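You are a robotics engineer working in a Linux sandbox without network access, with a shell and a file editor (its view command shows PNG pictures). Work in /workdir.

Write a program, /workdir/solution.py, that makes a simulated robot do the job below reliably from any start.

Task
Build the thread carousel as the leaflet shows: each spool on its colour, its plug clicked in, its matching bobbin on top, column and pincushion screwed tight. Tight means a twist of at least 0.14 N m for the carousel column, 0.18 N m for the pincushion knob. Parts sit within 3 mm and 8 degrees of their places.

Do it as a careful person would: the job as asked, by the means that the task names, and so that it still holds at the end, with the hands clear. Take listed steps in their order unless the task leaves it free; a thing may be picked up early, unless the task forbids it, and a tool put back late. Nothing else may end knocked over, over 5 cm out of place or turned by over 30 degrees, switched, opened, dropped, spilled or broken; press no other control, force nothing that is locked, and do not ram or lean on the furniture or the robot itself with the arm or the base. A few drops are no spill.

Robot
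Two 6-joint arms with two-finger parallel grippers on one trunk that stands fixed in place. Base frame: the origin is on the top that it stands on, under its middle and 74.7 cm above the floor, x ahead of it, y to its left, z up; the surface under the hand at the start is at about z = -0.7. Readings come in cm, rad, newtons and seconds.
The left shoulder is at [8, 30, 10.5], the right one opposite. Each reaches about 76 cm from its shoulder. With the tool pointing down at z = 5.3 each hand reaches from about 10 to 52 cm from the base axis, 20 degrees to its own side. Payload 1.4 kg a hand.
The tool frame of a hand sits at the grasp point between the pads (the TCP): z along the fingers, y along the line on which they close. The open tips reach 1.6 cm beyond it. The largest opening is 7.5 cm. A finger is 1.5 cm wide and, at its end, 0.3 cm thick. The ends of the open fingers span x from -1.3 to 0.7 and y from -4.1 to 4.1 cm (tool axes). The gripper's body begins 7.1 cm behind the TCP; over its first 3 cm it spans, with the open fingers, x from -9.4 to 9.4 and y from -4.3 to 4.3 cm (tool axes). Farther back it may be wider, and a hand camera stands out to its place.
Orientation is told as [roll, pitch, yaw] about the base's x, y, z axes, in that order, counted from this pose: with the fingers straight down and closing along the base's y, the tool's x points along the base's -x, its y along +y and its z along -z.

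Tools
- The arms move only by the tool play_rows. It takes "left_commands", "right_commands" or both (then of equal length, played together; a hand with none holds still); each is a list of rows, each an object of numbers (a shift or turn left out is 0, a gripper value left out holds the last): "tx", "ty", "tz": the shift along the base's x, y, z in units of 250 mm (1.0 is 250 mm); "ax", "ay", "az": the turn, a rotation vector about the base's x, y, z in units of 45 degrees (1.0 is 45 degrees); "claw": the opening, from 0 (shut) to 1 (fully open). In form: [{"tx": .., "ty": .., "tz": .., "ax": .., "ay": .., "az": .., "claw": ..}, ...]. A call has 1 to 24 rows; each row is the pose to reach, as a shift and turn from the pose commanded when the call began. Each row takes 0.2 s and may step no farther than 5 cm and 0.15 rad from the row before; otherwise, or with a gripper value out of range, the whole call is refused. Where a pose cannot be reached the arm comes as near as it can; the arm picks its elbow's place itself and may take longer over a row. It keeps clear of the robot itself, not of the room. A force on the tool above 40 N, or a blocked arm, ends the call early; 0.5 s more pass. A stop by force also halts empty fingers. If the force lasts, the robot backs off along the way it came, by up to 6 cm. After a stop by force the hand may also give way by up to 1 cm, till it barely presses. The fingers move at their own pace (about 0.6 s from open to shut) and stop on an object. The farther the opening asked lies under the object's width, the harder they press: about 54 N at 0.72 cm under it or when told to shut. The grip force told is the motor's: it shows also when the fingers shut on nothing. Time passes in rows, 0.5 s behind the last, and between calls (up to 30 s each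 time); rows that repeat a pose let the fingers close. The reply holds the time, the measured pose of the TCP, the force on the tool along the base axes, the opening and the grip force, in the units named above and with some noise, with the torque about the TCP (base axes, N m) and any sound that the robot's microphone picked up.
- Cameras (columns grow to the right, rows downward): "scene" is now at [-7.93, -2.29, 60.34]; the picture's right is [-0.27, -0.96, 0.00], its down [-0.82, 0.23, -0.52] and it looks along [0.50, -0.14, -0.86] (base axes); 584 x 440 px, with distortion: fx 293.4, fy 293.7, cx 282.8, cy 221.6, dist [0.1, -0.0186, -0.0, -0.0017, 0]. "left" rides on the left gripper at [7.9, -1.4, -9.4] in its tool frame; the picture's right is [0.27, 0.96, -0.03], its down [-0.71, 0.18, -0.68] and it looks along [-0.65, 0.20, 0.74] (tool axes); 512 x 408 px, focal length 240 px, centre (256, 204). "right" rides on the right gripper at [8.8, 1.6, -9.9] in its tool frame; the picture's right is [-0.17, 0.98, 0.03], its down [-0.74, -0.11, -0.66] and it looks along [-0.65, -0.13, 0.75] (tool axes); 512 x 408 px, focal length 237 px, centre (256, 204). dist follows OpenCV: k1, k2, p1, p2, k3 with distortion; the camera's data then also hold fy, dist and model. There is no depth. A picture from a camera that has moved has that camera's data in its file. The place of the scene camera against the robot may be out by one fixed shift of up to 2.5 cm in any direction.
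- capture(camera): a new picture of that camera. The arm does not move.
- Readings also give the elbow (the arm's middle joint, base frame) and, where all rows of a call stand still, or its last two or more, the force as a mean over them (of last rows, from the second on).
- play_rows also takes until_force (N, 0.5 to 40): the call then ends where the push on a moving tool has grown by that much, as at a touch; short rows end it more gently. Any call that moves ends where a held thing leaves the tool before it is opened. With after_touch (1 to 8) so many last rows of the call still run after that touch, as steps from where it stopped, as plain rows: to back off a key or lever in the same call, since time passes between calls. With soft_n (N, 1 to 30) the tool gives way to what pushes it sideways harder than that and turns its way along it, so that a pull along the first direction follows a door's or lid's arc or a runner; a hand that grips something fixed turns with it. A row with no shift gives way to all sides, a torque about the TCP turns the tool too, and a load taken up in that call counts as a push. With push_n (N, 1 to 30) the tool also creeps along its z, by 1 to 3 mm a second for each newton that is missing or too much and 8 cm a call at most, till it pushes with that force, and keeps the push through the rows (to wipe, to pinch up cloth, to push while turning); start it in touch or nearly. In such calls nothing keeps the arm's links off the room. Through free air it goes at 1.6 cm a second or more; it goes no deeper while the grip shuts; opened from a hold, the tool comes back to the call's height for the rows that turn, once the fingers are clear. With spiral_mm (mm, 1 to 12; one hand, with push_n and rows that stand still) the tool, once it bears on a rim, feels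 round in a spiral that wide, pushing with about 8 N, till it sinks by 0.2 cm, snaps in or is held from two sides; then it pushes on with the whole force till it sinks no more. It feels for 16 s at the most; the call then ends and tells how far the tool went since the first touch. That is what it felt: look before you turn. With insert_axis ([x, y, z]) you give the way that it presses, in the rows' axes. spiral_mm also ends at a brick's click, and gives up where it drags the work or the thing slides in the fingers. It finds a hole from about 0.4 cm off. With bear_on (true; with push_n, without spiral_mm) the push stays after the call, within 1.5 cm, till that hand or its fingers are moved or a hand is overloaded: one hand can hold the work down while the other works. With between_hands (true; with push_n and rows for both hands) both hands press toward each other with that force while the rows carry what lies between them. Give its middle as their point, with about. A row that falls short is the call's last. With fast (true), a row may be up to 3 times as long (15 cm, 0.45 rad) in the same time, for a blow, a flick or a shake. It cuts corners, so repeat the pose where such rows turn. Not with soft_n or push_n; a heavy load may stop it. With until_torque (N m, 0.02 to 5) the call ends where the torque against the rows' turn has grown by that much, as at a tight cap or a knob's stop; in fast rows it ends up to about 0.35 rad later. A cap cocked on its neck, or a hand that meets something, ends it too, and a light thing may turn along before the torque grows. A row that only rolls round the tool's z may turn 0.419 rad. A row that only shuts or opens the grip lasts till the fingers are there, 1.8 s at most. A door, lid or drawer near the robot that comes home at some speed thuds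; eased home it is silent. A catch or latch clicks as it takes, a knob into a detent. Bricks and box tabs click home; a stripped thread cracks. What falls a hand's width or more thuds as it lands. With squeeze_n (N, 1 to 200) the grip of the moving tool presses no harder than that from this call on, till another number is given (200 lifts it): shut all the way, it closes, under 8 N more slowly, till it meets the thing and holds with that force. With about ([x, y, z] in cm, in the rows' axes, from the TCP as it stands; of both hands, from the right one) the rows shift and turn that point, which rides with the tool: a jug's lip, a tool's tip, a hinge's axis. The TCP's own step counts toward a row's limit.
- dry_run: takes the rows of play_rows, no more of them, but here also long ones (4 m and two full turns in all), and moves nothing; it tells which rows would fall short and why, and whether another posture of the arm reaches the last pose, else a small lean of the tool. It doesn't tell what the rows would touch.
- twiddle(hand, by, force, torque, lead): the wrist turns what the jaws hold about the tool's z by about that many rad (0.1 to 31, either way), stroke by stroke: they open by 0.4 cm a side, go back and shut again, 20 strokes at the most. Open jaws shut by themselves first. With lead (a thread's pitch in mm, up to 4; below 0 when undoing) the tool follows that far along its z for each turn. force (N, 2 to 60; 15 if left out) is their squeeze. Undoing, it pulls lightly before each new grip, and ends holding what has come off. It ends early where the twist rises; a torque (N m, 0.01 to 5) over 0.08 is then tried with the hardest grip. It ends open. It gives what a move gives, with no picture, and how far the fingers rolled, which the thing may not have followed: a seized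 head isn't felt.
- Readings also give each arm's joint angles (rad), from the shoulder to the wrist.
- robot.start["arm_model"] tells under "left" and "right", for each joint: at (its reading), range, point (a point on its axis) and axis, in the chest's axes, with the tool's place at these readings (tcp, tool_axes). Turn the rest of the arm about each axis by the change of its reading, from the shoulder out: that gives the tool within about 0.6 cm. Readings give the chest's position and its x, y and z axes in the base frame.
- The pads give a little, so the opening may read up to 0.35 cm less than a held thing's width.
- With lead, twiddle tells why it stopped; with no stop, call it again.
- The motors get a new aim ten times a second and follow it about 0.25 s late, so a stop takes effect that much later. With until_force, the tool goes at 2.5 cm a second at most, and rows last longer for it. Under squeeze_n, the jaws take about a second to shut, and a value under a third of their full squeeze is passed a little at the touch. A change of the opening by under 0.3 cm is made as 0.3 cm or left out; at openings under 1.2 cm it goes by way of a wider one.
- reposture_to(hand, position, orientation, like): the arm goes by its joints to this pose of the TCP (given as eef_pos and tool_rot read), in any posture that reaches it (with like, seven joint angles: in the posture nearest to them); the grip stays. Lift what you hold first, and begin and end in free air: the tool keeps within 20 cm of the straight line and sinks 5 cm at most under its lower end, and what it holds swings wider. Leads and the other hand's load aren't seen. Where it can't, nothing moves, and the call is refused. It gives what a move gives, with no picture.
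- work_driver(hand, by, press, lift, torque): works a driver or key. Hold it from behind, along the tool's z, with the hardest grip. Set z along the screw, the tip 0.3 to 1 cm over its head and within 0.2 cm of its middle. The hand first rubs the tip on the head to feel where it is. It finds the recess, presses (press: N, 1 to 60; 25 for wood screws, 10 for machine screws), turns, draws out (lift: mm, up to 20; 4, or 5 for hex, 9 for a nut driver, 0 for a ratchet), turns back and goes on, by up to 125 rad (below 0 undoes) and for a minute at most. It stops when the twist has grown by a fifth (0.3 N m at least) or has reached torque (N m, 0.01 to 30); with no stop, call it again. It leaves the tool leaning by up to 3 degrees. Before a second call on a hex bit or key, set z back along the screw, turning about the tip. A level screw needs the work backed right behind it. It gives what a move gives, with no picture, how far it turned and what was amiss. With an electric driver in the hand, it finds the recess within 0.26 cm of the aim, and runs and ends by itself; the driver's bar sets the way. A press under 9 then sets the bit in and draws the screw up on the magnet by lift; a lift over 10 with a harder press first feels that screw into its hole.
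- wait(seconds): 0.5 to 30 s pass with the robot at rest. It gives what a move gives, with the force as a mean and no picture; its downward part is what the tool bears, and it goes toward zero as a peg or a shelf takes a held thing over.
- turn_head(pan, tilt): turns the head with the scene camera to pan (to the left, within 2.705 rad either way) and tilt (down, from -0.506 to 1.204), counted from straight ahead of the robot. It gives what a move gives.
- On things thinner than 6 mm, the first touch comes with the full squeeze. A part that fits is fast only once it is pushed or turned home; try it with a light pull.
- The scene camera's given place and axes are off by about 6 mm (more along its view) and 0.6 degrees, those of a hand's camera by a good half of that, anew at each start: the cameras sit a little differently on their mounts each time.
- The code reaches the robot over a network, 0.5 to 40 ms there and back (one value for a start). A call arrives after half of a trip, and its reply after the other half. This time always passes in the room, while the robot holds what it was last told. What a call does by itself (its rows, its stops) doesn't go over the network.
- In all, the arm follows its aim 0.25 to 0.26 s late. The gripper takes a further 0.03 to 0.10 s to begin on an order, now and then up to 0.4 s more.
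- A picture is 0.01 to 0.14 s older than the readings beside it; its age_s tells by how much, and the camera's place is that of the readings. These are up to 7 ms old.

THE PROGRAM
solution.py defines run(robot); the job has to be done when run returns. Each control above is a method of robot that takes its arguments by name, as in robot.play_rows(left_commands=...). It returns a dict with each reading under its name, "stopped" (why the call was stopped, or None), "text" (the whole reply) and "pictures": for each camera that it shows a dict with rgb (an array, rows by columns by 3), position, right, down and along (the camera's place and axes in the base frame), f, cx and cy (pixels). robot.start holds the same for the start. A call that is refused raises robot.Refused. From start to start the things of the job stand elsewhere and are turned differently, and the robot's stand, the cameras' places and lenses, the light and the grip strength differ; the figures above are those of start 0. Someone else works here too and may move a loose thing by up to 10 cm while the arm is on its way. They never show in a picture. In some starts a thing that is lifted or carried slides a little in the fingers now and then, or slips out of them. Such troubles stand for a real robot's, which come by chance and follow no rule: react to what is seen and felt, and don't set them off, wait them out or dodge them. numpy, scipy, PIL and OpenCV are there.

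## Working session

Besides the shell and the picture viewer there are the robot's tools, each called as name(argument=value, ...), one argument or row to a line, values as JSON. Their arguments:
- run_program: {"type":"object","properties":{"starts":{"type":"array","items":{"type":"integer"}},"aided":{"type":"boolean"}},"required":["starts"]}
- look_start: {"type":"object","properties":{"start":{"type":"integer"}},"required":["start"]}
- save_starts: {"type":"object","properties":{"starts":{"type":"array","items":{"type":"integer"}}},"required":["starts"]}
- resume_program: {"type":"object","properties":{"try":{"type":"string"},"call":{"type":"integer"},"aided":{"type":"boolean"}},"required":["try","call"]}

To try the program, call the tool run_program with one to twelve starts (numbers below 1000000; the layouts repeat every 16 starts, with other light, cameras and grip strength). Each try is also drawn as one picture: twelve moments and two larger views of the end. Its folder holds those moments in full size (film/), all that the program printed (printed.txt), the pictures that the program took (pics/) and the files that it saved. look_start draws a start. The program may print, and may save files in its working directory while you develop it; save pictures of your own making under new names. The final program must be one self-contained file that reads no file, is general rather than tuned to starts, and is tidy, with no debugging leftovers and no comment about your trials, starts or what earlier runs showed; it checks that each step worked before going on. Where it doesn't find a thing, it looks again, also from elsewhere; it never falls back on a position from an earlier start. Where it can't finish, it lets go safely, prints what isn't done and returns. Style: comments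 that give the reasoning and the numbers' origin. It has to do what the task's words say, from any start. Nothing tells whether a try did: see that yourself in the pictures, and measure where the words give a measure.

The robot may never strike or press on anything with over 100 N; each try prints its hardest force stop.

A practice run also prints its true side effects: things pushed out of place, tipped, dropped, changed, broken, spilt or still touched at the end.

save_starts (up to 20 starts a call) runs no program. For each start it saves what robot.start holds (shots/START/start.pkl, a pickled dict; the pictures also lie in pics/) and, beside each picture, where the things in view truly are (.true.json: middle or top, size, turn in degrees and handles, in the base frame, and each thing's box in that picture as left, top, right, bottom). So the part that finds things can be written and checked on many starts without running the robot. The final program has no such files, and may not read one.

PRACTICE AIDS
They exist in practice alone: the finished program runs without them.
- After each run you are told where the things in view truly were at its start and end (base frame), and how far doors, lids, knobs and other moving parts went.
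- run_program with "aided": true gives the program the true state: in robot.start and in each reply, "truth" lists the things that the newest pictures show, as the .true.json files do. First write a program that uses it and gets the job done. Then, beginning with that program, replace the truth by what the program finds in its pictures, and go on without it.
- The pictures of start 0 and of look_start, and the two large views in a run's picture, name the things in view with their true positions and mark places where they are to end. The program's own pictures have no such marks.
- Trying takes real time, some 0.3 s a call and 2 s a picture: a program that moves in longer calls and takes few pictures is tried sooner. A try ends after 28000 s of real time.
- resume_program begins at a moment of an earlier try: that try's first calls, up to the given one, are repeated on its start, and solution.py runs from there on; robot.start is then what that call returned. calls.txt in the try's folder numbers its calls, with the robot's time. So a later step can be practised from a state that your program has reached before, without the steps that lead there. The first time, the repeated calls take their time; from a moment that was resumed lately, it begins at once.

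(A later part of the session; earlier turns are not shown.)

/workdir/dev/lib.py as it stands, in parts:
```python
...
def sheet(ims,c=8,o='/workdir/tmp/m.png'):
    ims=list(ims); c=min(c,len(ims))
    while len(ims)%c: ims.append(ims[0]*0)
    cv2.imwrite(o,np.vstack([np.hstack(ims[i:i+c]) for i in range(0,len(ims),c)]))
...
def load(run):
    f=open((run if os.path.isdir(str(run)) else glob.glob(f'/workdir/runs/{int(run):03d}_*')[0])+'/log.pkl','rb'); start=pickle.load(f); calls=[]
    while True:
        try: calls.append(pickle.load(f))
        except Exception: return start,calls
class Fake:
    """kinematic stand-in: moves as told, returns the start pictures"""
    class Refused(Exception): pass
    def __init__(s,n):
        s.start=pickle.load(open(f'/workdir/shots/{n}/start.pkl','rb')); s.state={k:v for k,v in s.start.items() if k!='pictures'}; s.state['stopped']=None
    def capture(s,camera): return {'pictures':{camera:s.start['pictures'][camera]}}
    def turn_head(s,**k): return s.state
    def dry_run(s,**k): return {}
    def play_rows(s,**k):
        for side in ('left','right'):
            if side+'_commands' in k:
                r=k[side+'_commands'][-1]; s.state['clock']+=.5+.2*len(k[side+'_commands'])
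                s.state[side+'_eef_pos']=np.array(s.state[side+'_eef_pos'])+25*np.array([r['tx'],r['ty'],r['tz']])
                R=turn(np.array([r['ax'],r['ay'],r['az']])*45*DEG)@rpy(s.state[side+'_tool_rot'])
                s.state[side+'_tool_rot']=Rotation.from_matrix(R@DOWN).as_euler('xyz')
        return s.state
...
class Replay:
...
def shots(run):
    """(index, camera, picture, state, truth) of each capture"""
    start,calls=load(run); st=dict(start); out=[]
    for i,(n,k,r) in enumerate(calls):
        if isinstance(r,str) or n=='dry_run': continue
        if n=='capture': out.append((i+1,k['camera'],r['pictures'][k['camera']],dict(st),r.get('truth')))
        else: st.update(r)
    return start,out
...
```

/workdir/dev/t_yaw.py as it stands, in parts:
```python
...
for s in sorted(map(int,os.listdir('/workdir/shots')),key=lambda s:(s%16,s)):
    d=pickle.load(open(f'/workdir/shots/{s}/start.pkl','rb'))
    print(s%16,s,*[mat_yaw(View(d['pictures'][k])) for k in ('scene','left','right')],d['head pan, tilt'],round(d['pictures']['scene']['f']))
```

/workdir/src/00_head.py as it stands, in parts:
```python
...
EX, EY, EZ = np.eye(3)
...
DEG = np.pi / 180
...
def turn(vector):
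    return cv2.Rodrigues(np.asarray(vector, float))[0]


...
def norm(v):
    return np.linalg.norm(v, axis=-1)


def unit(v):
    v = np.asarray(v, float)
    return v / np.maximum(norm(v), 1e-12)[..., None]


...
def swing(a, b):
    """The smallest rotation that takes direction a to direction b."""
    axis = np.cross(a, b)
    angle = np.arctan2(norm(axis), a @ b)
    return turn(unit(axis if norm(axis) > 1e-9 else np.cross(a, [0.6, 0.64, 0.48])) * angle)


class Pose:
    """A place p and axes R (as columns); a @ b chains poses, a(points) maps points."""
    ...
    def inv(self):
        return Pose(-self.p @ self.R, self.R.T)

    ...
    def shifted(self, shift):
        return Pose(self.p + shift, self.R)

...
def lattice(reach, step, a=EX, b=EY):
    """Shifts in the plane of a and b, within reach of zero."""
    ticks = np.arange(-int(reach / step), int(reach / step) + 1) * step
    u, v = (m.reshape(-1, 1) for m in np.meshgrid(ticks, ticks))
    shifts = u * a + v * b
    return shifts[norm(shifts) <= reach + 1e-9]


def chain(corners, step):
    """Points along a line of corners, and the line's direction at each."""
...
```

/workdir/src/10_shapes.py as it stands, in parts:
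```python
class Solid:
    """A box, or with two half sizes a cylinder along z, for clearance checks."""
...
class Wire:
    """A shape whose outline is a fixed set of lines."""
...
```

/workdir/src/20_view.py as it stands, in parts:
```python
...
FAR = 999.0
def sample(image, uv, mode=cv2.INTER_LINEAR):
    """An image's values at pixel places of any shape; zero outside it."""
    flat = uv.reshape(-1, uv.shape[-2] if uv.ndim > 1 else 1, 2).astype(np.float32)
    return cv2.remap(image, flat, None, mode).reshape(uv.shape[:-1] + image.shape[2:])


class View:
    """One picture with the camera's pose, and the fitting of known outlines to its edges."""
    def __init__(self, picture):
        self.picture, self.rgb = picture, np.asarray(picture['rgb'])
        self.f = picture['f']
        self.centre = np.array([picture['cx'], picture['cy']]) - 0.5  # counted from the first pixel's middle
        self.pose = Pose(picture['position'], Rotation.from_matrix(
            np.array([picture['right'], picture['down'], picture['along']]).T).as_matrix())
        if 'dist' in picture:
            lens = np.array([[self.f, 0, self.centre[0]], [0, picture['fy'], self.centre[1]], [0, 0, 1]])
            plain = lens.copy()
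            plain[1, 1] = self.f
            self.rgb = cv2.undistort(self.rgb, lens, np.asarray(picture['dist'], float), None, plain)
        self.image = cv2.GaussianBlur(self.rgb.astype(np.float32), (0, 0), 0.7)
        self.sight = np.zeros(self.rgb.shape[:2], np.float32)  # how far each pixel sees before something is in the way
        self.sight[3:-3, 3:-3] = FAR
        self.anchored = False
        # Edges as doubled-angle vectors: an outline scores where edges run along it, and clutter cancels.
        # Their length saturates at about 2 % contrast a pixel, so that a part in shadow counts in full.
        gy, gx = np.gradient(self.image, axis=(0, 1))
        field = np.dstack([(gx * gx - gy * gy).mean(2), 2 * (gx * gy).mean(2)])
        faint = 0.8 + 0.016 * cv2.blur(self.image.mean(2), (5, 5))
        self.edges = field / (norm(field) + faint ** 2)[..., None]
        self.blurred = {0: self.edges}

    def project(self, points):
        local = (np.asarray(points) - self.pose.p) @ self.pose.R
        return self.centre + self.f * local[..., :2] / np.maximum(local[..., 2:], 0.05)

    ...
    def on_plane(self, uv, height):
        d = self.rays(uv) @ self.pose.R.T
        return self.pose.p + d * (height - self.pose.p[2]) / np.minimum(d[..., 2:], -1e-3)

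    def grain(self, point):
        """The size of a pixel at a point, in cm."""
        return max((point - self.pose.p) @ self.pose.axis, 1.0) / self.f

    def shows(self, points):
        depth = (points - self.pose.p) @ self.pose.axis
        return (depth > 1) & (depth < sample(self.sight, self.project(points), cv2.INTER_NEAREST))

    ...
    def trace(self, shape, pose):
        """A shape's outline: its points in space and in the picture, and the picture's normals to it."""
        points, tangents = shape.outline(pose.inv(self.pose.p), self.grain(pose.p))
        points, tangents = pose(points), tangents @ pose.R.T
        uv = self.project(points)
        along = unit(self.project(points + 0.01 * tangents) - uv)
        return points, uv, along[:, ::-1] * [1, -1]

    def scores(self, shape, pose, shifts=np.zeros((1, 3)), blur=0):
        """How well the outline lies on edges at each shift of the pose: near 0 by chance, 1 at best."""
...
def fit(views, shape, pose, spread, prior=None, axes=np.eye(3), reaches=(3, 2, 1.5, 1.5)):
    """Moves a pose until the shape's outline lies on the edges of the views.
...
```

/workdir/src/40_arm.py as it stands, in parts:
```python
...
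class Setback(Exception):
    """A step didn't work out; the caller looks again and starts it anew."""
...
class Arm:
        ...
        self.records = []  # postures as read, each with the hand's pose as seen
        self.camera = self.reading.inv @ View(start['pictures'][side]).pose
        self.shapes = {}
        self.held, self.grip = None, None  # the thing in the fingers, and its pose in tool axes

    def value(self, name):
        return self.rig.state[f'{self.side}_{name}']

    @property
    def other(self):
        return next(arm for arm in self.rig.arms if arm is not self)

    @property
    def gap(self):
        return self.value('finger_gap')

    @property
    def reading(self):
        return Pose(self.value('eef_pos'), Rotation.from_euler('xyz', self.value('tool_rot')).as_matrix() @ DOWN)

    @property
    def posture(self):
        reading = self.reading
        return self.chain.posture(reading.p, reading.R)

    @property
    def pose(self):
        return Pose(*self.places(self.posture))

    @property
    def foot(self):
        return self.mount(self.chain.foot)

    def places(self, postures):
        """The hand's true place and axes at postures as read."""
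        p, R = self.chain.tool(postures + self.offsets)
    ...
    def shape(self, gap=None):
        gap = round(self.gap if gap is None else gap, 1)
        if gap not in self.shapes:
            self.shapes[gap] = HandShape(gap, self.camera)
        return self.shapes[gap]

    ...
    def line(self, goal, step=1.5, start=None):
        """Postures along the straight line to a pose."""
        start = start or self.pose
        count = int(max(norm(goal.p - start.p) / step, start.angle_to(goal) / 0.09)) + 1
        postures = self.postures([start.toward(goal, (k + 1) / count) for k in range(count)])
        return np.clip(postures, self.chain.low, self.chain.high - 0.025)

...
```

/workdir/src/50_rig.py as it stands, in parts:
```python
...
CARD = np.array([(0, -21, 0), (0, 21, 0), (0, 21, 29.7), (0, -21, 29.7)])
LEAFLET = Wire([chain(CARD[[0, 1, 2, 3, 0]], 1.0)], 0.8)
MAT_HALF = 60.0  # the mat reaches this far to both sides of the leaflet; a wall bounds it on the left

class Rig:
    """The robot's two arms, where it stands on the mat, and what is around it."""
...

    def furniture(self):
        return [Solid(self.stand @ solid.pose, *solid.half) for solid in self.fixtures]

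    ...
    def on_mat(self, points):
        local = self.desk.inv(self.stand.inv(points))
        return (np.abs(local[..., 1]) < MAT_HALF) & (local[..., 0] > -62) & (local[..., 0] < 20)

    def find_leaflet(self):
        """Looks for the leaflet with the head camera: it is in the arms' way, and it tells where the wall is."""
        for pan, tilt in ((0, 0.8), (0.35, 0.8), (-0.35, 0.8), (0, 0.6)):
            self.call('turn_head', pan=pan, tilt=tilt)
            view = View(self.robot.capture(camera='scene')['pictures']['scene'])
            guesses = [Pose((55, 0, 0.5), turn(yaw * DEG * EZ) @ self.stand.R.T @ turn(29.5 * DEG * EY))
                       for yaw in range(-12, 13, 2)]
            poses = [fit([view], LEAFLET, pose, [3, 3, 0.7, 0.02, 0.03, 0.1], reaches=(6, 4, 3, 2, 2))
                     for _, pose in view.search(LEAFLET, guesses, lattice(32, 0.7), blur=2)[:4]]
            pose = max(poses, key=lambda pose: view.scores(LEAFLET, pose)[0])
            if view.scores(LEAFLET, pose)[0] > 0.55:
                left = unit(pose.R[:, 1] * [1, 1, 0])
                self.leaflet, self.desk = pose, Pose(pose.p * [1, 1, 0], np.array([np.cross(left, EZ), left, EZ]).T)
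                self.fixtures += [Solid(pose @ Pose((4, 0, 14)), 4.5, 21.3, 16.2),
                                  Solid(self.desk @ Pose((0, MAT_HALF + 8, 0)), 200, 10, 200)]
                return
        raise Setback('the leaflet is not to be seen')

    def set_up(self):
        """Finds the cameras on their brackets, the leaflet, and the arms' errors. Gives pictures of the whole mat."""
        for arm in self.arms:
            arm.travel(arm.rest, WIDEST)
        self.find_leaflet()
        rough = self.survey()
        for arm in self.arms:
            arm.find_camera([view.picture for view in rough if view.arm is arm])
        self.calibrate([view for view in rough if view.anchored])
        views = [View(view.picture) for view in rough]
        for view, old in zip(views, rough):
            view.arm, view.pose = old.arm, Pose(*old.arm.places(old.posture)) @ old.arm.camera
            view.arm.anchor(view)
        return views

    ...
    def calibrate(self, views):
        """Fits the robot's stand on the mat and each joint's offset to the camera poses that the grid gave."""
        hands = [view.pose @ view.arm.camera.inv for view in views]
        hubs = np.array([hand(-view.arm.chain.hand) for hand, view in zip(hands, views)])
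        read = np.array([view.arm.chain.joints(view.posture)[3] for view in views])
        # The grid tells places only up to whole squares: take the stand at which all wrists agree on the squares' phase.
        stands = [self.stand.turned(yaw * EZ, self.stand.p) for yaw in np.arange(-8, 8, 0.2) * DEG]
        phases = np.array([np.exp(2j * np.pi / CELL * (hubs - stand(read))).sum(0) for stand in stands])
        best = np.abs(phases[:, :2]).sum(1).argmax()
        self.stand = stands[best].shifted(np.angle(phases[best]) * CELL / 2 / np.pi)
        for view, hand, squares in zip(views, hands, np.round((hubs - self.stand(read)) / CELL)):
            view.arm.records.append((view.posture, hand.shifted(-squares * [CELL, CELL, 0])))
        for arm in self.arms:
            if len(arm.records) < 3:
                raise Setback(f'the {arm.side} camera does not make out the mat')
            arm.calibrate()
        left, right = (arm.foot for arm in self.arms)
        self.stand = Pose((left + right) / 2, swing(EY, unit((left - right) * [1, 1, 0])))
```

run_program(
  starts=[128,130,131,136,139,141],
  aided=true,
)

```text
start 128: the program ran to its end; ended at 47 s after 48 calls; force stops 0; side effects: none; picture: runs/009_start128/film.png
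truly, at the start (base frame, cm): carousel base middle [34.3, -12.4, 1.5], turned -102.0 degrees; red silk spool middle [13.9, 4.4, 1.5], turned -87.0 degrees; red silk bobbin middle [38.8, 5.6, -0.1], turned 90.0 degrees; yellow silk spool middle [46.8, 2.6, 1.5], turned 5.0 degrees; yellow silk bobbin middle [35.9, 13.2, -0.1], turned -75.0 degrees; green silk spool middle [50.2, 17.2, 1.5], turned 178.0 degrees; green silk bobbin middle [39.3, 22.6, -0.1], turned 83.0 degrees; blue silk spool middle [26.5, 2.1, 1.5], turned -72.0 degrees; blue silk bobbin middle [39.6, 0.5, -0.1], turned -71.0 degrees; quilting thimble middle [51.4, -1.0, 0.4], turned -148.0 degrees; brass dish middle [40.6, -38.0, 0.0], turned -169.0 degrees; bobbin plug middle [46.8, -27.1, 0.1], turned -158.0 degrees; bobbin plug middle [18.1, -17.7, 0.1], turned -97.0 degrees; bobbin plug middle [20.0, -30.3, 0.1], turned -177.0 degrees; bobbin plug middle [51.7, -48.9, 0.1], turned -72.0 degrees; carousel column middle [39.1, -26.7, 0.8], turned -71.0 degrees
truly, at the end (base frame, cm): carousel base middle [34.3, -12.4, 1.5], turned -102.0 degrees; red silk spool middle [13.9, 4.4, 1.5], turned -87.0 degrees; red silk bobbin middle [38.8, 5.6, -0.1], turned 90.0 degrees; yellow silk spool middle [46.8, 2.6, 1.5], turned 5.0 degrees; yellow silk bobbin middle [35.9, 13.2, -0.1], turned -75.0 degrees; green silk spool middle [50.2, 17.2, 1.5], turned 178.0 degrees; green silk bobbin middle [39.3, 22.6, -0.1], turned 83.0 degrees; blue silk spool middle [26.5, 2.1, 1.5], turned -72.0 degrees; blue silk bobbin middle [39.6, 0.5, -0.1], turned -71.0 degrees; quilting thimble middle [51.4, -1.0, 0.4], turned -148.0 degrees; brass dish middle [40.6, -38.0, 0.0], turned -169.0 degrees; bobbin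 plug middle [46.8, -27.1, 0.1], turned -158.0 degrees; bobbin plug middle [18.1, -17.7, 0.1], turned -97.0 degrees; bobbin plug middle [20.0, -30.3, 0.1], turned -177.0 degrees; bobbin plug middle [51.7, -48.9, 0.1], turned -72.0 degrees; carousel column middle [39.1, -26.7, 0.8], turned -71.0 degrees
AAAAAAAAAAAA [65.05 -1.09  0.89] [(0.74, 2.2), (0.73, 3.3)]
real 42 in calls 37 cpu 5 calls 48

start 130: the program ran to its end; ended at 48 s after 51 calls; force stops 0; side effects: none; picture: runs/009_start130/film.png
truly, at the start (base frame, cm): carousel base middle [42.2, 18.3, 1.8], turned -107.0 degrees; red silk spool middle [24.4, 29.1, 1.8], turned 133.0 degrees; red silk bobbin middle [44.7, 40.4, 0.2], turned -110.0 degrees; yellow silk spool middle [43.5, -22.1, 1.8], turned 33.0 degrees; yellow silk bobbin middle [16.1, 27.4, 0.2], turned 119.0 degrees; green silk bobbin middle [17.8, 21.3, 0.2], turned 47.0 degrees; blue silk spool middle [38.7, 43.7, 1.8], turned -31.0 degrees; blue silk bobbin middle [37.3, 39.1, 0.2], turned 7.0 degrees; quilting thimble middle [28.9, 22.4, 0.7], turned -126.0 degrees; brass dish middle [47.2, 1.1, 0.3], turned -147.0 degrees; bobbin plug middle [15.3, -4.7, 0.4], turned 157.0 degrees; bobbin plug middle [25.5, -1.2, 0.4], turned -129.0 degrees; bobbin plug middle [52.8, -9.0, 0.4], turned -56.0 degrees; bobbin plug middle [29.7, -4.1, 0.4], turned -175.0 degrees; carousel column middle [15.8, 12.2, 1.1], turned -54.0 degrees; pincushion knob middle [45.9, 31.3, 2.0], turned 150.0 degrees
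truly, at the end (base frame, cm): carousel base middle [42.2, 18.3, 1.8], turned -107.0 degrees; red silk spool middle [24.4, 29.1, 1.8], turned 133.0 degrees; yellow silk spool middle [43.5, -22.1, 1.8], turned 33.0 degrees; yellow silk bobbin middle [16.1, 27.4, 0.2], turned 119.0 degrees; green silk spool middle [31.3, 56.1, 1.8], turned -55.0 degrees; green silk bobbin middle [17.8, 21.3, 0.2], turned 47.0 degrees; quilting thimble middle [28.9, 22.4, 0.7], turned -126.0 degrees; brass dish middle [47.2, 1.1, 0.3], turned -147.0 degrees; bobbin plug middle [15.3, -4.7, 0.4], turned 157.0 degrees; bobbin plug middle [25.5, -1.2, 0.4], turned -129.0 degrees; bobbin plug middle [52.8, -9.0, 0.4], turned -56.0 degrees; bobbin plug middle [29.7, -4.1, 0.4], turned -175.0 degrees; carousel column middle [15.8, 12.2, 1.1], turned -54.0 degrees; pincushion knob middle [45.9, 31.3, 2.0], turned 150.0 degrees; plug block middle [38.2, -5.2, 0.6], turned -69.0 degrees
AAAAAAAAAAAA [62.54 20.45  1.38] [(0.75, 1.4), (0.74, 1.4)]
real 50 in calls 46 cpu 5 calls 51

start 131: the program ran to its end; ended at 50 s after 52 calls; force stops 0; side effects: none; picture: runs/009_start131/film.png
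truly, at the start (base frame, cm): carousel base middle [34.8, 1.0, 1.9], turned -100.0 degrees; red silk spool middle [40.1, 13.0, 2.0], turned 145.0 degrees; red silk bobbin middle [39.7, 28.0, 0.3], turned -157.0 degrees; yellow silk spool middle [35.7, 33.9, 2.0], turned -101.0 degrees; yellow silk bobbin middle [57.4, 24.1, 0.3], turned 153.0 degrees; green silk spool middle [33.1, 15.3, 2.0], turned 161.0 degrees; green silk bobbin middle [45.6, 21.7, 0.3], turned -158.0 degrees; blue silk spool middle [30.2, 36.2, 2.0], turned 152.0 degrees; blue silk bobbin middle [26.3, 18.0, 0.3], turned 136.0 degrees; quilting thimble middle [22.0, -5.2, 0.8], turned -128.0 degrees; brass dish middle [42.7, -35.7, 0.4], turned 148.0 degrees; bobbin plug middle [47.0, -27.7, 0.6], turned -53.0 degrees; bobbin plug middle [23.3, 13.0, 0.6], turned 109.0 degrees; bobbin plug middle [45.9, -8.8, 0.6], turned -148.0 degrees; bobbin plug middle [10.9, -19.6, 0.6], turned -148.0 degrees; carousel column middle [19.7, -15.2, 1.3], turned -88.0 degrees
truly, at the end (base frame, cm): carousel base middle [34.8, 1.0, 1.9], turned -100.0 degrees; red silk spool middle [40.1, 13.0, 2.0], turned 145.0 degrees; red silk bobbin middle [39.7, 28.0, 0.3], turned -157.0 degrees; yellow silk spool middle [35.7, 33.9, 2.0], turned -101.0 degrees; yellow silk bobbin middle [57.4, 24.1, 0.3], turned 153.0 degrees; green silk spool middle [33.1, 15.3, 2.0], turned 161.0 degrees; green silk bobbin middle [45.6, 21.7, 0.3], turned -158.0 degrees; blue silk spool middle [30.2, 36.2, 2.0], turned 152.0 degrees; blue silk bobbin middle [26.3, 18.0, 0.3], turned 136.0 degrees; quilting thimble middle [22.0, -5.2, 0.8], turned -128.0 degrees; brass dish middle [42.7, -35.7, 0.4], turned 148.0 degrees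; bobbin plug middle [47.0, -27.7, 0.6], turned -53.0 degrees; bobbin plug middle [23.3, 13.0, 0.6], turned 109.0 degrees; bobbin plug middle [45.9, -8.8, 0.6], turned -148.0 degrees; bobbin plug middle [10.9, -19.6, 0.6], turned -148.0 degrees; carousel column middle [19.7, -15.2, 1.3], turned -88.0 degrees
AAAAAAAAAAAAAA [56.19  4.75  1.51] [(0.61, 2.3), (0.77, 1.5)]
real 47 in calls 42 cpu 5 calls 52

start 136: the program ran to its end; ended at 53 s after 51 calls; force stops 0; side effects: none; picture: runs/009_start136/film.png
truly, at the start (base frame, cm): carousel base middle [40.1, -13.5, 2.0], turned -70.0 degrees; red silk spool middle [35.3, 7.0, 2.1], turned -26.0 degrees; red silk bobbin middle [45.8, 13.6, 0.4], turned -114.0 degrees; yellow silk spool middle [33.6, 13.4, 2.1], turned 74.0 degrees; yellow silk bobbin middle [34.4, -3.0, 0.4], turned -26.0 degrees; green silk spool middle [46.7, 7.5, 2.1], turned 86.0 degrees; green silk bobbin middle [35.4, 27.4, 0.4], turned 116.0 degrees; blue silk spool middle [20.6, 21.1, 2.1], turned 180.0 degrees; blue silk bobbin middle [14.4, 8.2, 0.4], turned 114.0 degrees; quilting thimble middle [23.3, -19.4, 0.9], turned -60.0 degrees; brass dish middle [39.1, -43.5, 0.5], turned 108.0 degrees; bobbin plug middle [34.6, -29.1, 0.7], turned -144.0 degrees; bobbin plug middle [59.5, -36.2, 0.7], turned 26.0 degrees; bobbin plug middle [27.9, -25.5, 0.7], turned -66.0 degrees; bobbin plug middle [19.7, -27.8, 0.7], turned 138.0 degrees; carousel column middle [55.1, -25.6, 1.4], turned 40.0 degrees
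truly, at the end (base frame, cm): carousel base middle [40.1, -13.5, 2.0], turned -70.0 degrees; red silk spool middle [35.3, 7.0, 2.1], turned -26.0 degrees; red silk bobbin middle [45.8, 13.6, 0.4], turned -114.0 degrees; yellow silk spool middle [33.6, 13.4, 2.1], turned 74.0 degrees; yellow silk bobbin middle [34.4, -3.0, 0.4], turned -26.0 degrees; green silk spool middle [46.7, 7.5, 2.1], turned 86.0 degrees; green silk bobbin middle [35.4, 27.4, 0.4], turned 116.0 degrees; blue silk spool middle [20.6, 21.1, 2.1], turned 180.0 degrees; blue silk bobbin middle [14.4, 8.2, 0.4], turned 114.0 degrees; quilting thimble middle [23.3, -19.4, 0.9], turned -60.0 degrees; brass dish middle [39.1, -43.5, 0.5], turned 108.0 degrees; bobbin plug middle [34.6, -29.1, 0.7], turned -144.0 degrees; bobbin plug middle [59.5, -36.2, 0.7], turned 26.0 degrees; bobbin plug middle [27.9, -25.5, 0.7], turned -66.0 degrees; bobbin plug middle [19.7, -27.8, 0.7], turned 138.0 degrees; carousel column middle [55.1, -25.6, 1.4], turned 40.0 degrees
AAAAAAAAAAA [ 56.09 -26.27   1.52] [(0.8, 1.9), (0.68, 1.0)]
real 53 in calls 47 cpu 6 calls 51

start 139: the program ran to its end; ended at 45 s after 51 calls; force stops 0; side effects: none; picture: runs/009_start139/film.png
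truly, at the start (base frame, cm): carousel base middle [24.0, -8.5, 1.6], turned -108.0 degrees; red silk spool middle [8.5, 7.9, 1.6], turned -86.0 degrees; red silk bobbin middle [39.6, 24.2, 0.0], turned 66.0 degrees; yellow silk spool middle [40.3, -1.2, 1.6], turned 82.0 degrees; yellow silk bobbin middle [30.1, 14.9, 0.0], turned -64.0 degrees; green silk spool middle [43.6, -12.6, 1.6], turned 73.0 degrees; green silk bobbin middle [41.5, 8.8, 0.0], turned 117.0 degrees; blue silk spool middle [67.8, -34.1, 1.6], turned 2.0 degrees; blue silk bobbin middle [21.5, 6.3, 0.0], turned -9.0 degrees; quilting thimble middle [29.0, -30.6, 0.5], turned -12.0 degrees; brass dish middle [49.8, -38.4, 0.1], turned -98.0 degrees; bobbin plug middle [26.2, -52.7, 0.2], turned 177.0 degrees; bobbin plug middle [39.4, -25.7, 0.2], turned 46.0 degrees; bobbin plug middle [17.5, -27.5, 0.2], turned 157.0 degrees; bobbin plug middle [46.7, -46.2, 0.2], turned 85.0 degrees; carousel column middle [48.4, -32.1, 0.9], turned -148.0 degrees
truly, at the end (base frame, cm): carousel base middle [24.0, -8.5, 1.6], turned -108.0 degrees; red silk spool middle [8.5, 7.9, 1.6], turned -86.0 degrees; red silk bobbin middle [39.6, 24.2, 0.0], turned 66.0 degrees; yellow silk spool middle [40.3, -1.2, 1.6], turned 82.0 degrees; yellow silk bobbin middle [30.1, 14.9, 0.0], turned -64.0 degrees; green silk spool middle [43.6, -12.6, 1.6], turned 73.0 degrees; green silk bobbin middle [41.5, 8.8, 0.0], turned 117.0 degrees; blue silk spool middle [67.8, -34.1, 1.6], turned 2.0 degrees; blue silk bobbin middle [21.5, 6.3, 0.0], turned -9.0 degrees; quilting thimble middle [29.0, -30.6, 0.5], turned -12.0 degrees; brass dish middle [49.8, -38.4, 0.1], turned -98.0 degrees; bobbin plug middle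 [26.2, -52.7, 0.2], turned 177.0 degrees; bobbin plug middle [39.4, -25.7, 0.2], turned 46.0 degrees; bobbin plug middle [17.5, -27.5, 0.2], turned 157.0 degrees; bobbin plug middle [46.7, -46.2, 0.2], turned 85.0 degrees; carousel column middle [48.4, -32.1, 0.9], turned -148.0 degrees
AAAAAAAAAAAAA [ 61.42 -11.54  -0.46] [(0.74, 1.9), (0.68, 6.3)]
real 51 in calls 45 cpu 5 calls 51

start 141: the program ran to its end; ended at 50 s after 54 calls; force stops 0; side effects: none; picture: runs/009_start141/film.png
truly, at the start (base frame, cm): carousel base middle [39.1, -9.4, 1.5], turned -10.0 degrees; red silk spool middle [25.7, -0.7, 1.5], turned 77.0 degrees; red silk bobbin middle [37.7, 30.3, -0.1], turned 77.0 degrees; yellow silk spool middle [37.0, 8.7, 1.5], turned -128.0 degrees; yellow silk bobbin middle [19.7, 5.2, -0.1], turned -125.0 degrees; green silk spool middle [42.1, 24.0, 1.5], turned -129.0 degrees; green silk bobbin middle [42.7, 36.9, -0.1], turned -140.0 degrees; blue silk spool middle [19.8, 19.5, 1.5], turned 86.0 degrees; blue silk bobbin middle [30.1, 19.3, -0.1], turned 74.0 degrees; quilting thimble middle [14.5, 1.8, 0.4], turned 67.0 degrees; brass dish middle [29.2, -50.4, 0.0], turned 49.0 degrees; bobbin plug middle [46.0, -27.1, 0.1], turned -53.0 degrees; bobbin plug middle [44.8, -31.6, 0.1], turned -42.0 degrees; bobbin plug middle [14.3, -6.6, 0.1], turned -73.0 degrees; bobbin plug middle [13.0, -28.9, 0.1], turned -137.0 degrees; carousel column middle [13.6, -13.5, 0.8], turned -7.0 degrees
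truly, at the end (base frame, cm): carousel base middle [39.1, -9.4, 1.5], turned -10.0 degrees; red silk spool middle [25.7, -0.7, 1.5], turned 77.0 degrees; red silk bobbin middle [37.7, 30.3, -0.1], turned 77.0 degrees; yellow silk spool middle [37.0, 8.7, 1.5], turned -128.0 degrees; yellow silk bobbin middle [19.7, 5.2, -0.1], turned -125.0 degrees; green silk spool middle [42.1, 24.0, 1.5], turned -129.0 degrees; blue silk spool middle [19.8, 19.5, 1.5], turned 86.0 degrees; blue silk bobbin middle [30.1, 19.3, -0.1], turned 74.0 degrees; quilting thimble middle [14.5, 1.8, 0.4], turned 67.0 degrees; brass dish middle [29.2, -50.4, 0.0], turned 49.0 degrees; bobbin plug middle [46.0, -27.1, 0.1], turned -53.0 degrees; bobbin plug middle [44.8, -31.6, 0.1], turned -42.0 degrees; bobbin plug middle [14.3, -6.6, 0.1], turned -73.0 degrees; bobbin plug middle [13.0, -28.9, 0.1], turned -137.0 degrees; carousel column middle [13.6, -13.5, 0.8], turned -7.0 degrees; pincushion knob middle [17.6, -22.2, 1.7], turned -2.0 degrees
AAAAAAAAAAAAAA [59.25 -1.07  2.8 ] [(0.71, 1.4), (0.72, 1.5)]
real 51 in calls 46 cpu 5 calls 54
```

```bash
cd /workdir && cat >> dev/lib.py <<'E'
def surveyed(run):
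    """rig and views as after set_up, from a survey run's out.pkl, and the truth in the mat frame (roughly)"""
    V,P,A=pickle.load(open(run+'/out.pkl','rb')); rp=Replay(run); r=Rig(rp); r.stand=Pose(*P[0]); r.note_leaflet(Pose(*P[1]))
    for a,x in zip(r.arms,A): a.mount=Pose(x[0],x[1]); a.offsets=x[2]; a.camera=Pose(x[3],x[4])
    views=[]
    for side,pic,p,R,sight in V:
        v=View(pic); v.pose=Pose(p,R); v.sight=sight; v.arm=r.arms[side=='right']; v.anchored=True; views.append(v)
    T={}
    for t in rp.start['truth']+[t for n,k,x in rp.calls if n=='capture' for t in x['truth']]: T[(t['name'],*np.round(np.array(t['centre'])/1.5))]=t
    return r,views,list(T.values())
E
python3 - <<'E'
p='/workdir/src/50_rig.py'; s=open(p).read()
a=s.index("                left = unit(pose.R[:, 1]"); b=s.index("    def set_up(")
s=s[:a]+'''                return self.note_leaflet(pose)
        raise Setback('the leaflet is not to be seen')

    def note_leaflet(self, pose):
        left = unit(pose.R[:, 1] * [1, 1, 0])
        self.leaflet, self.desk = pose, Pose(pose.p * [1, 1, 0], swing(EY, left))
        self.fixtures += [Solid(pose @ Pose((4, 0, 14)), 4.5, 21.3, 16.2),
                          Solid(self.desk @ Pose((0, MAT_HALF + 8, 0)), 200, 10, 200)]

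'''+s[b:]
open(p,'w').write(s)
E
cat > dev/t6.py <<'E'
exec(open('/workdir/dev/lib.py').read())
ims=[]
for run,ks in (('runs/009_start128',(2,11)),('runs/009_start141',(12,)),('runs/009_start139',(9,))):
    r,views,T=surveyed(run)
    for k in ks:
        v=views[k]; uv=np.mgrid[:512,:408].T.astype(float); P=v.on_plane(uv,0); m=v.shows(P)&r.on_mat(P)
        L=np.log(v.image+6); C=L-L.mean(2,keepdims=True); C-=np.median(C[m],0); g=L.mean(2)
        bg=cv2.medianBlur((g*45).astype(np.uint8),41)/45.
        im=(255*(v.rgb[...,::-1]/255)**.7).astype(np.uint8); im[~m]=im[~m]*.6
        ims+=[im,np.clip(128+C[...,::-1]*300,0,255).astype(np.uint8),np.dstack([np.clip(128+(g-bg)*400,0,255).astype(np.uint8)]*3),np.dstack([(norm(v.edges)*255).astype(np.uint8)]*3)]
sheet([cv2.resize(i,None,fx=.85,fy=.85,interpolation=cv2.INTER_AREA) for i in ims],4)
E
python3 dev/t6.py
```

```text
(no output)
```

View /workdir/tmp/m.png

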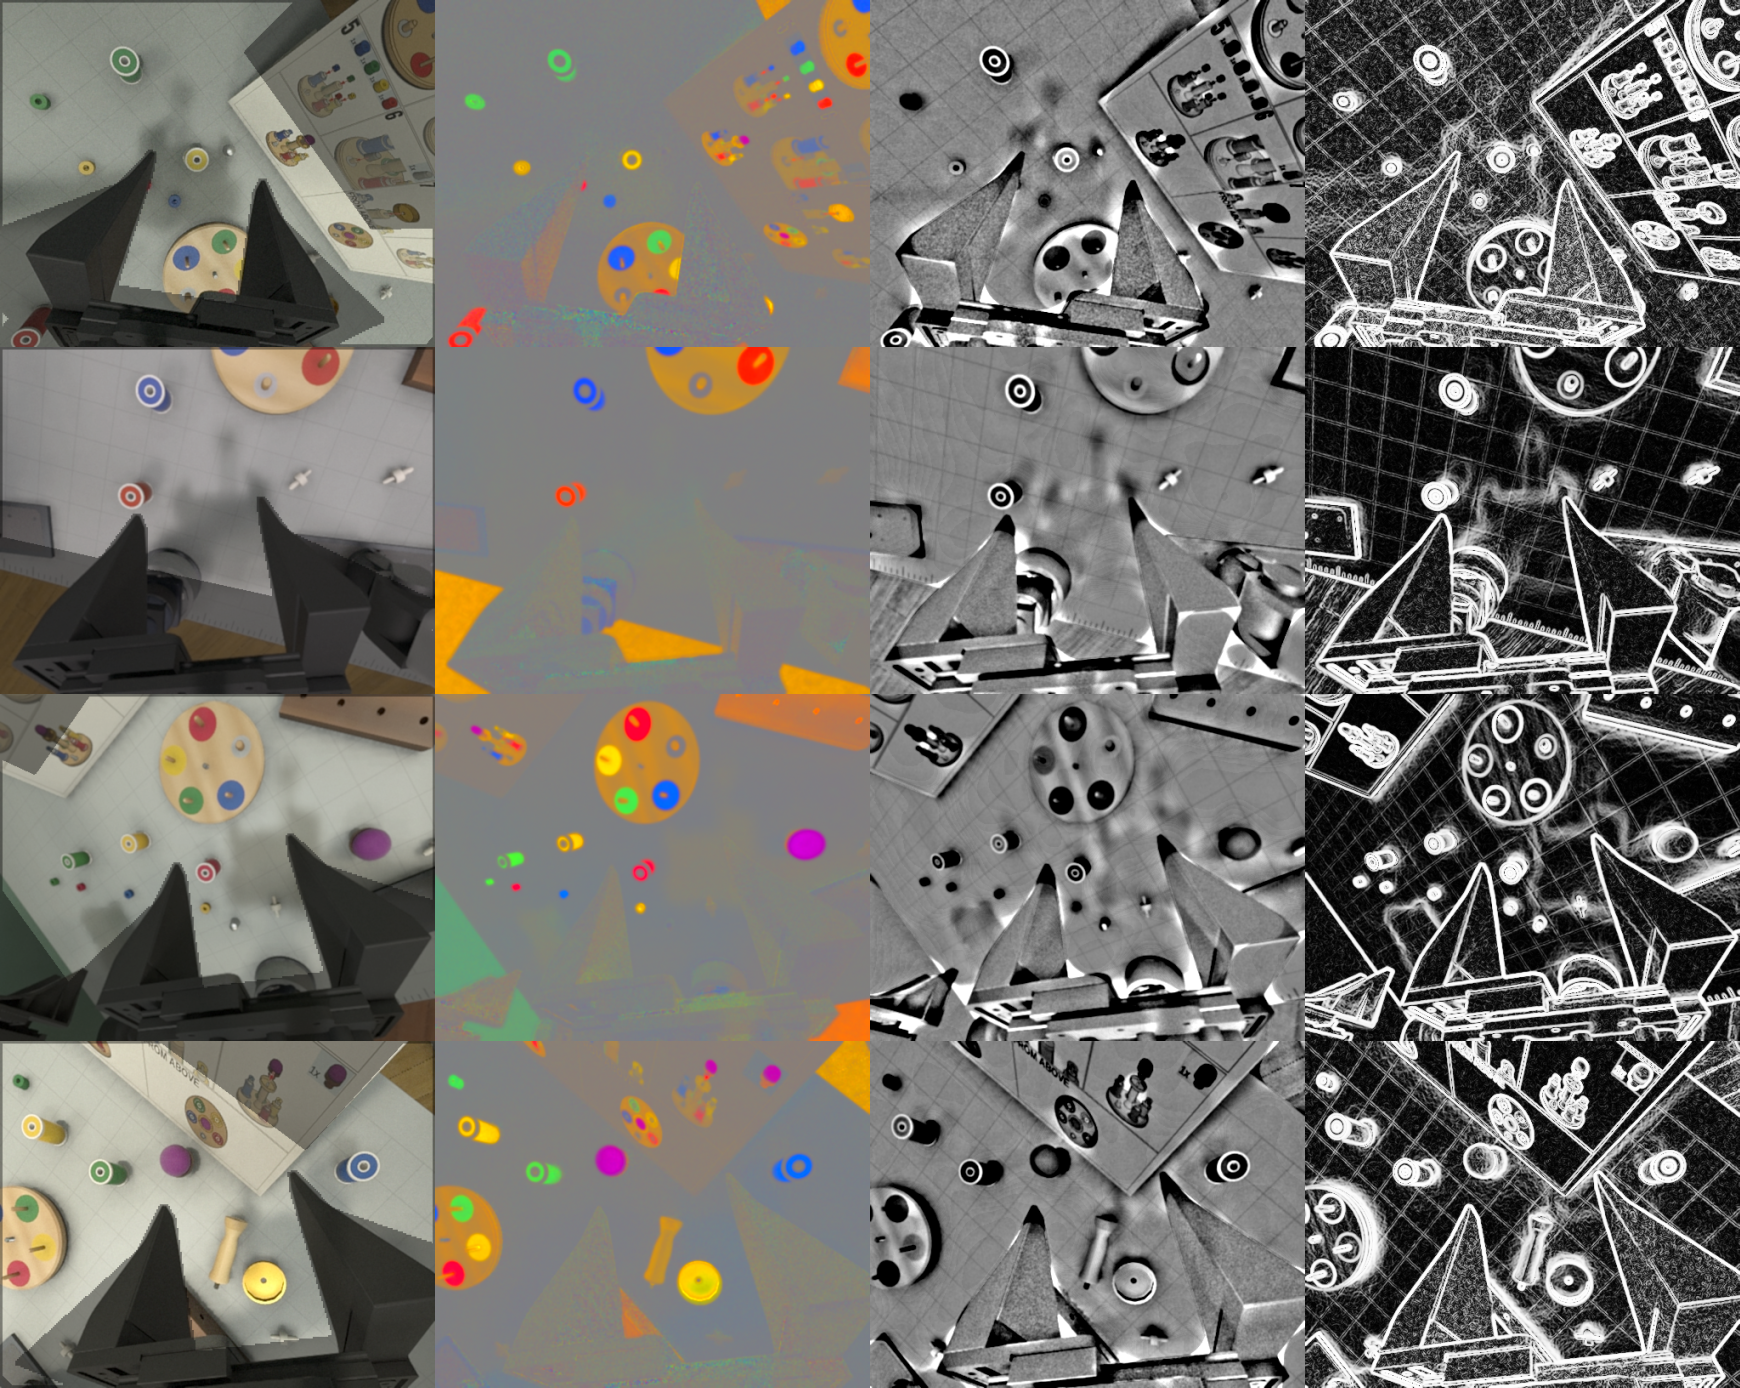

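```bash
cd /workdir && cat > dev/t7.py <<'E'
exec(open('/workdir/dev/lib.py').read())
ims=[]
def card(W,H): return Wire([chain([(0,-W/2,0),(0,W/2,0),(0,W/2,H),(0,-W/2,H),(0,-W/2,0)],.5)],.1)
for run in ('runs/009_start128','runs/009_start139','runs/009_start141','runs/009_start130'):
    r,views,T=surveyed(run); L=r.stand@r.leaflet
    for v in views: v.sight=np.minimum(View(v.picture).sight,v.arm.shape(7.5).sight(v))
    if '139' in run: print('corner',views[9].on_plane(np.array([306.,179]),0),L(CARD))
    R0=(r.stand@r.desk).R; sh=np.outer(np.arange(-12,4,.1),R0[:,0]); foot=Wire([chain([(0,-15,0),(0,15,0)],.5)],.3)
    best=max(((s.max(),P.shifted(sh[s.argmax()])) for P in [Pose(L.p*[1,1,0]+.1*EZ,turn(a*DEG*EZ)@R0) for a in np.arange(-3,3,.5)] for s in [sum(v.scores(foot,P,sh) for v in views)]),key=lambda x:x[0])
    P=best[1]; o=[]
    for sg in (1,-1):
        side=Wire([chain([(0,0,0),(0,0,22)],.5)],.3); sh=np.outer(sg*np.arange(12,26,.1),P.R[:,1]); ys=np.arange(12,26,.1)
        o.append(max((round(s.max().item(),2),l,round(ys[s.argmax()].item(),1)) for l in range(10,36) for s in [sum(v.scores(side,P@Pose(R=turn(EY*l*DEG)),sh) for v in views)]))
    print(run,best[0],P.inv(L.p),o,Rotation.from_matrix(L.R).as_euler('ZYX',True))
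    pic=[s for s in shots(run)[1] if s[1]=='scene'][-1][2]; v=View(pic); v.pose=r.stand@v.pose; im=v.rgb[...,::-1].copy()
    Q=P@Pose((0,(o[0][2]-o[1][2])/2,0),turn(EY*o[0][1]*DEG)); W=o[0][2]+o[1][2]
    for q in v.trace(card(W,W/1.414),Q)[1]: cv2.circle(im,tuple(np.round(q).astype(int)),0,(0,0,255))
    for q in v.trace(LEAFLET,L)[1]: cv2.circle(im,tuple(np.round(q).astype(int)),0,(255,0,0))
    ims.append(im[50:300,130:450])
sheet([cv2.resize(i,None,fx=1.4,fy=1.4) for i in ims],4)
E
python3 dev/t7.py
```

```text
runs/009_start128 4.658959650071935 [7.59 0.4  0.79] [(1.21, 29, 17.6), (0.5, 31, 24.3)] [ 3.68 30.84  0.88]
corner [ 53.98 -32.26   0.  ] [[ 62.7  -32.49  -0.86]
 [ 60.14   9.42  -0.07]
 [ 75.49   9.88  25.35]
 [ 78.05 -32.03  24.57]]
runs/009_start139 3.060659888206325 [ 7.89  0.41 -0.56] [(1.29, 30, 21.4), (0.34, 28, 12.7)] [ 4.14 31.11  1.25]
runs/009_start141 4.8248722488094575 [ 5.5 -0.1  2.7] [(2.06, 28, 20.5), (1.62, 29, 21.7)] [-0.24 30.68 -0.38]
runs/009_start130 2.2775415657135905 [ 4.   -0.17  1.28] [(0.51, 29, 20.1), (1.18, 33, 21.7)] [-0.7  30.2  -0.43]
```

View /workdir/tmp/m.png

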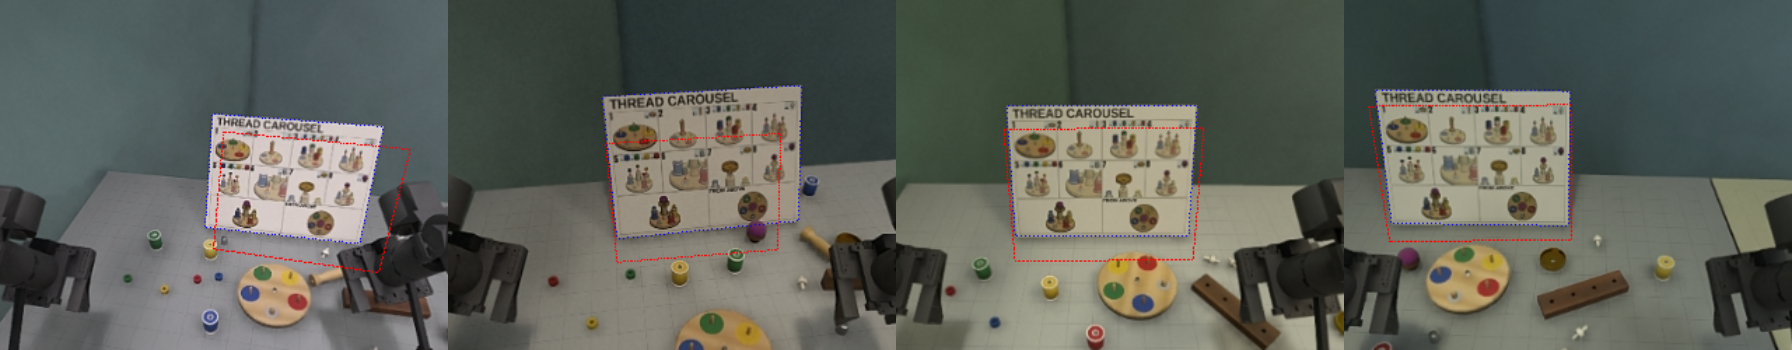

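```bash
cd /workdir && python3 - <<'E'
p='/workdir/src/50_rig.py'; s=open(p).read()
s=s.replace("""        self.stand = Pose((left + right) / 2, swing(EY, unit((left - right) * [1, 1, 0])))
""","""        middle = Pose((left + right) / 2, swing(EY, unit((left - right) * [1, 1, 0])))
        self.stand = middle @ Pose(-sum(arm.chain.foot for arm in self.arms) / 2)
""")
a=s.index("    def furniture("); b=s.index("    def find_leaflet(")
s=s[:a]+'''    @property
    def desk(self):
        """A frame on the mat, square to it, at the middle of the leaflet's foot."""
        return Pose(self.stand(self.leaflet.p) * [1, 1, 0])

    def furniture(self):
        solids = [Solid(self.stand @ solid.pose, *solid.half) for solid in self.fixtures]
        if self.leaflet:
            solids += [Solid(self.stand @ self.leaflet @ Pose((4, 0, 14)), 4.1, 21.1, 16),
                       Solid(self.desk.shifted((MAT_HALF + 9) * EY), 200, 10, 200)]
        return solids

    def obstacles(self, but=()):
        return [Solid(Pose(-10 * EZ), 300, 300, 10)] + self.furniture() + self.bench.solids(but)

    def on_mat(self, points):
        local = self.desk.inv(points)
        return (np.abs(local[..., 1]) < MAT_HALF) & (local[..., 0] > MAT_FRONT) & (local[..., 0] < MAT_BACK)

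'''+s[b:]
s=s.replace("""MAT_HALF = 60.0  # the mat reaches this far to both sides of the leaflet; a wall bounds it on the left""","""MAT_HALF, MAT_FRONT, MAT_BACK = 60, -60, 19  # the mat's edges, from the leaflet's foot; a wall bounds it on the left""")
a=s.index("                return self.note_leaflet(pose)"); b=s.index("    def set_up(")
s=s[:a]+'''                self.leaflet = pose
                return
        raise Setback('the leaflet is not to be seen')

    def refine_leaflet(self, views):
        """The head camera is good to 3 cm only, and parts stand that near the leaflet."""
        sights, pose = [view.sight for view in views], self.stand @ self.leaflet
        for view in views:
            view.sight = np.minimum(view.frame(), view.arm.shape().sight(view))
        shifts = lattice(5, 0.3)
        guesses = [Pose(pose.p * [1, 1, 0], turn(yaw * DEG * EZ) @ pose.R) for yaw in (-2, 0, 2)]
        scores = np.array([sum(view.scores(LEAFLET, guess, shifts, 2) for view in views) for guess in guesses])
        k, j = np.unravel_index(scores.argmax(), scores.shape)
        pose = fit(views, LEAFLET, guesses[k].shifted(shifts[j]), [1, 1, 0.2, 0.01, 0.03, 0.03], reaches=(8, 5, 3, 2))
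        self.leaflet = self.stand.inv @ pose
        for view, sight in zip(views, sights):
            view.sight = sight

'''+s[b:]
open(p,'w').write(s)
p='/workdir/src/20_view.py'; s=open(p).read()
s=s.replace("""        self.sight = np.zeros(self.rgb.shape[:2], np.float32)  # how far each pixel sees before something is in the way
        self.sight[3:-3, 3:-3] = FAR
""","""        self.sight = self.frame()  # how far each pixel sees before something is in the way
""").replace("    def project(self, points):","""    def frame(self):
        return np.pad(np.full(np.subtract(self.rgb.shape[:2], 6), FAR, np.float32), 3)

    def project(self, points):""")
open(p,'w').write(s)
p='/workdir/dev/lib.py'; s=open(p).read()
s=s.replace("r.stand=Pose(*P[0]); r.note_leaflet(Pose(*P[1]))","r.stand=Pose(*P[0])@Pose((-6*('009_' in run),0,0)); r.leaflet=Pose(*P[1])")
open(p,'w').write(s)
E
cat > dev/t8.py <<'E'
exec(open('/workdir/dev/lib.py').read())
H={}
for run in sorted(glob.glob('runs/009_*')):
    r,views,T=surveyed(run); L=r.stand@r.leaflet; t=time.time(); r.refine_leaflet(views); M=r.stand@r.leaflet
    # mat edges
    o=[]
    for ax,lo,hi in ((0,-75,-50),(0,10,30),(1,-70,-50),(1,50,70)):
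        d=np.arange(lo,hi,.1); line=Wire([chain([(0,-55,0),(0,55,0)] if ax==0 else [(-55,0,0),(15,0,0)],1)],.3); tot=0
        for v in views:
            P=r.desk(line.lines[0])+d[:,None,None]*np.eye(3)[ax]; e=.4*np.eye(3)[ax]; g=np.log(v.image+6)
            tot=tot+(np.minimum(norm(sample(g,v.project(P+e))-sample(g,v.project(P-e))),.5)*v.shows(P)).sum(1)
        o.append(round(d[tot.argmax()].item(),1))
    print(run,M.p-L.p,M.p[2].round(2),Rotation.from_matrix(M.R).as_euler('ZYX',True),round(time.time()-t,1),o)
    for v in views:
        uv=np.mgrid[:512,:408].T.astype(float); P=v.on_plane(uv,0); m=v.shows(P)&r.on_mat(P)
        Lg=np.log(v.image+6); C=Lg-Lg.mean(2,keepdims=True); C-=np.median(C[m],0); Z=C@np.exp(2j*np.pi/3*np.arange(3))
        for t in T:
            p=r.stand(np.array(t['centre'])); p[2]=t['centre'][2]-t['foot_top_z'][0]
            if not v.shows(p+lattice(2,2)).all() or norm(p-v.pose.p)>45: continue
            z=Z[norm(uv-v.project(p))<1.8/v.grain(p)]; z=z[abs(z)>.3]
            if len(z)>20: H.setdefault(t['name'],[]).append((np.median(np.angle(z,True)),np.median(abs(z))))
for k,h in sorted(H.items()): print(k,len(h),*np.percentile(h,[0,5,50,95,100],axis=0).T)
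E
python3 dev/t8.py
```

```text
runs/009_start128 [-1.89 -2.57 -0.43] 0.47 [ 0.66 31.17  0.82] 0.4 [-62.0, 22.6, -59.8, 59.5]
runs/009_start130 [ 1.96 -0.86 -0.93] 0.45 [ 1.95 29.82  0.02] 0.5 [-63.5, 21.6, -59.0, 50.2]
runs/009_start131 [ 2.59  1.64 -1.17] 0.34 [-4.25 31.54 -2.12] 0.5 [-63.0, 22.0, -60.2, 59.4]
runs/009_start136 [ 1.94 -0.41 -1.03] 0.49 [ 0.05 29.66  0.06] 0.4 [-61.9, 22.7, -59.8, 59.9]
runs/009_start139 [-1.95 -0.49  0.87] 0.4 [ 0.32 29.84  0.05] 0.5 [-63.4, 21.3, -63.9, 56.2]
runs/009_start141 [ 0.35 -0.61 -2.27] 0.52 [ 1.18 30.04  0.09] 0.5 [-63.7, 21.4, -62.8, 56.7]
blue silk bobbin 19 [-141.39 -140.75 -136.92 -131.58 -129.38] [0.42 0.44 0.56 0.75 0.78]
blue silk spool 10 [-143.69 -143.02 -136.41 -132.14 -130.95] [0.51 0.56 0.64 0.78 0.78]
brass dish 14 [49.17 49.22 50.58 54.02 55.05] [0.78 0.83 1.29 1.63 1.64]
carousel base 20 [34.54 34.65 36.6  39.75 40.07] [0.31 0.33 0.38 0.44 0.47]
carousel column 19 [35.79 36.04 37.97 41.99 42.11] [0.35 0.35 0.41 0.48 0.48]
green silk bobbin 15 [112.64 116.15 127.85 134.75 137.09] [0.33 0.33 0.43 0.49 0.49]
green silk spool 15 [114.59 118.01 128.05 132.18 136.14] [0.39 0.4  0.43 0.54 0.57]
pincushion knob 12 [-60.7  -60.58 -54.02 -48.22 -47.7 ] [0.56 0.61 0.71 0.82 0.82]
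plug block 6 [18.27 19.21 23.91 30.42 31.67] [0.31 0.33 0.45 0.68 0.72]
red silk bobbin 17 [-10.2   -5.37   2.05   7.6    8.45] [0.53 0.6  0.81 1.04 1.1 ]
red silk spool 22 [-11.27 -10.61  -0.32   7.35  10.71] [0.6  0.66 0.8  0.96 0.97]
yellow silk bobbin 13 [46.9  46.94 50.61 53.54 54.45] [0.48 0.57 0.77 1.01 1.22]
yellow silk spool 19 [47.29 47.35 51.98 53.24 53.85] [0.65 0.72 0.84 1.11 1.13]
```

```bash
cd /workdir && cat > dev/t9.py <<'E'
exec(open('/workdir/dev/lib.py').read())
ims=[]
for s,yaw in ((1,-3.5),(3,-10),(15,-14)):
    v=View(pickle.load(open(f'shots/{s}/start.pkl','rb'))['pictures']['scene']); v.pose=Pose(R=turn(-yaw*DEG*EZ))@v.pose
    X,Y=np.meshgrid(np.arange(40,-40,-.25),np.arange(110,30,-.25),indexing='ij')
    for z in (-.5,-75.2):
        im=sample(v.rgb,v.project(np.dstack([X,Y,0*X+z])))[...,::-1].copy()
        for y in range(40,110,10): cv2.putText(im,f'|{y}',((110-y)*4-2,160),0,.35,(0,255,255))
        ims.append(im)
sheet(ims,6)
E
python3 dev/t9.py
```

```text
(no output)
```

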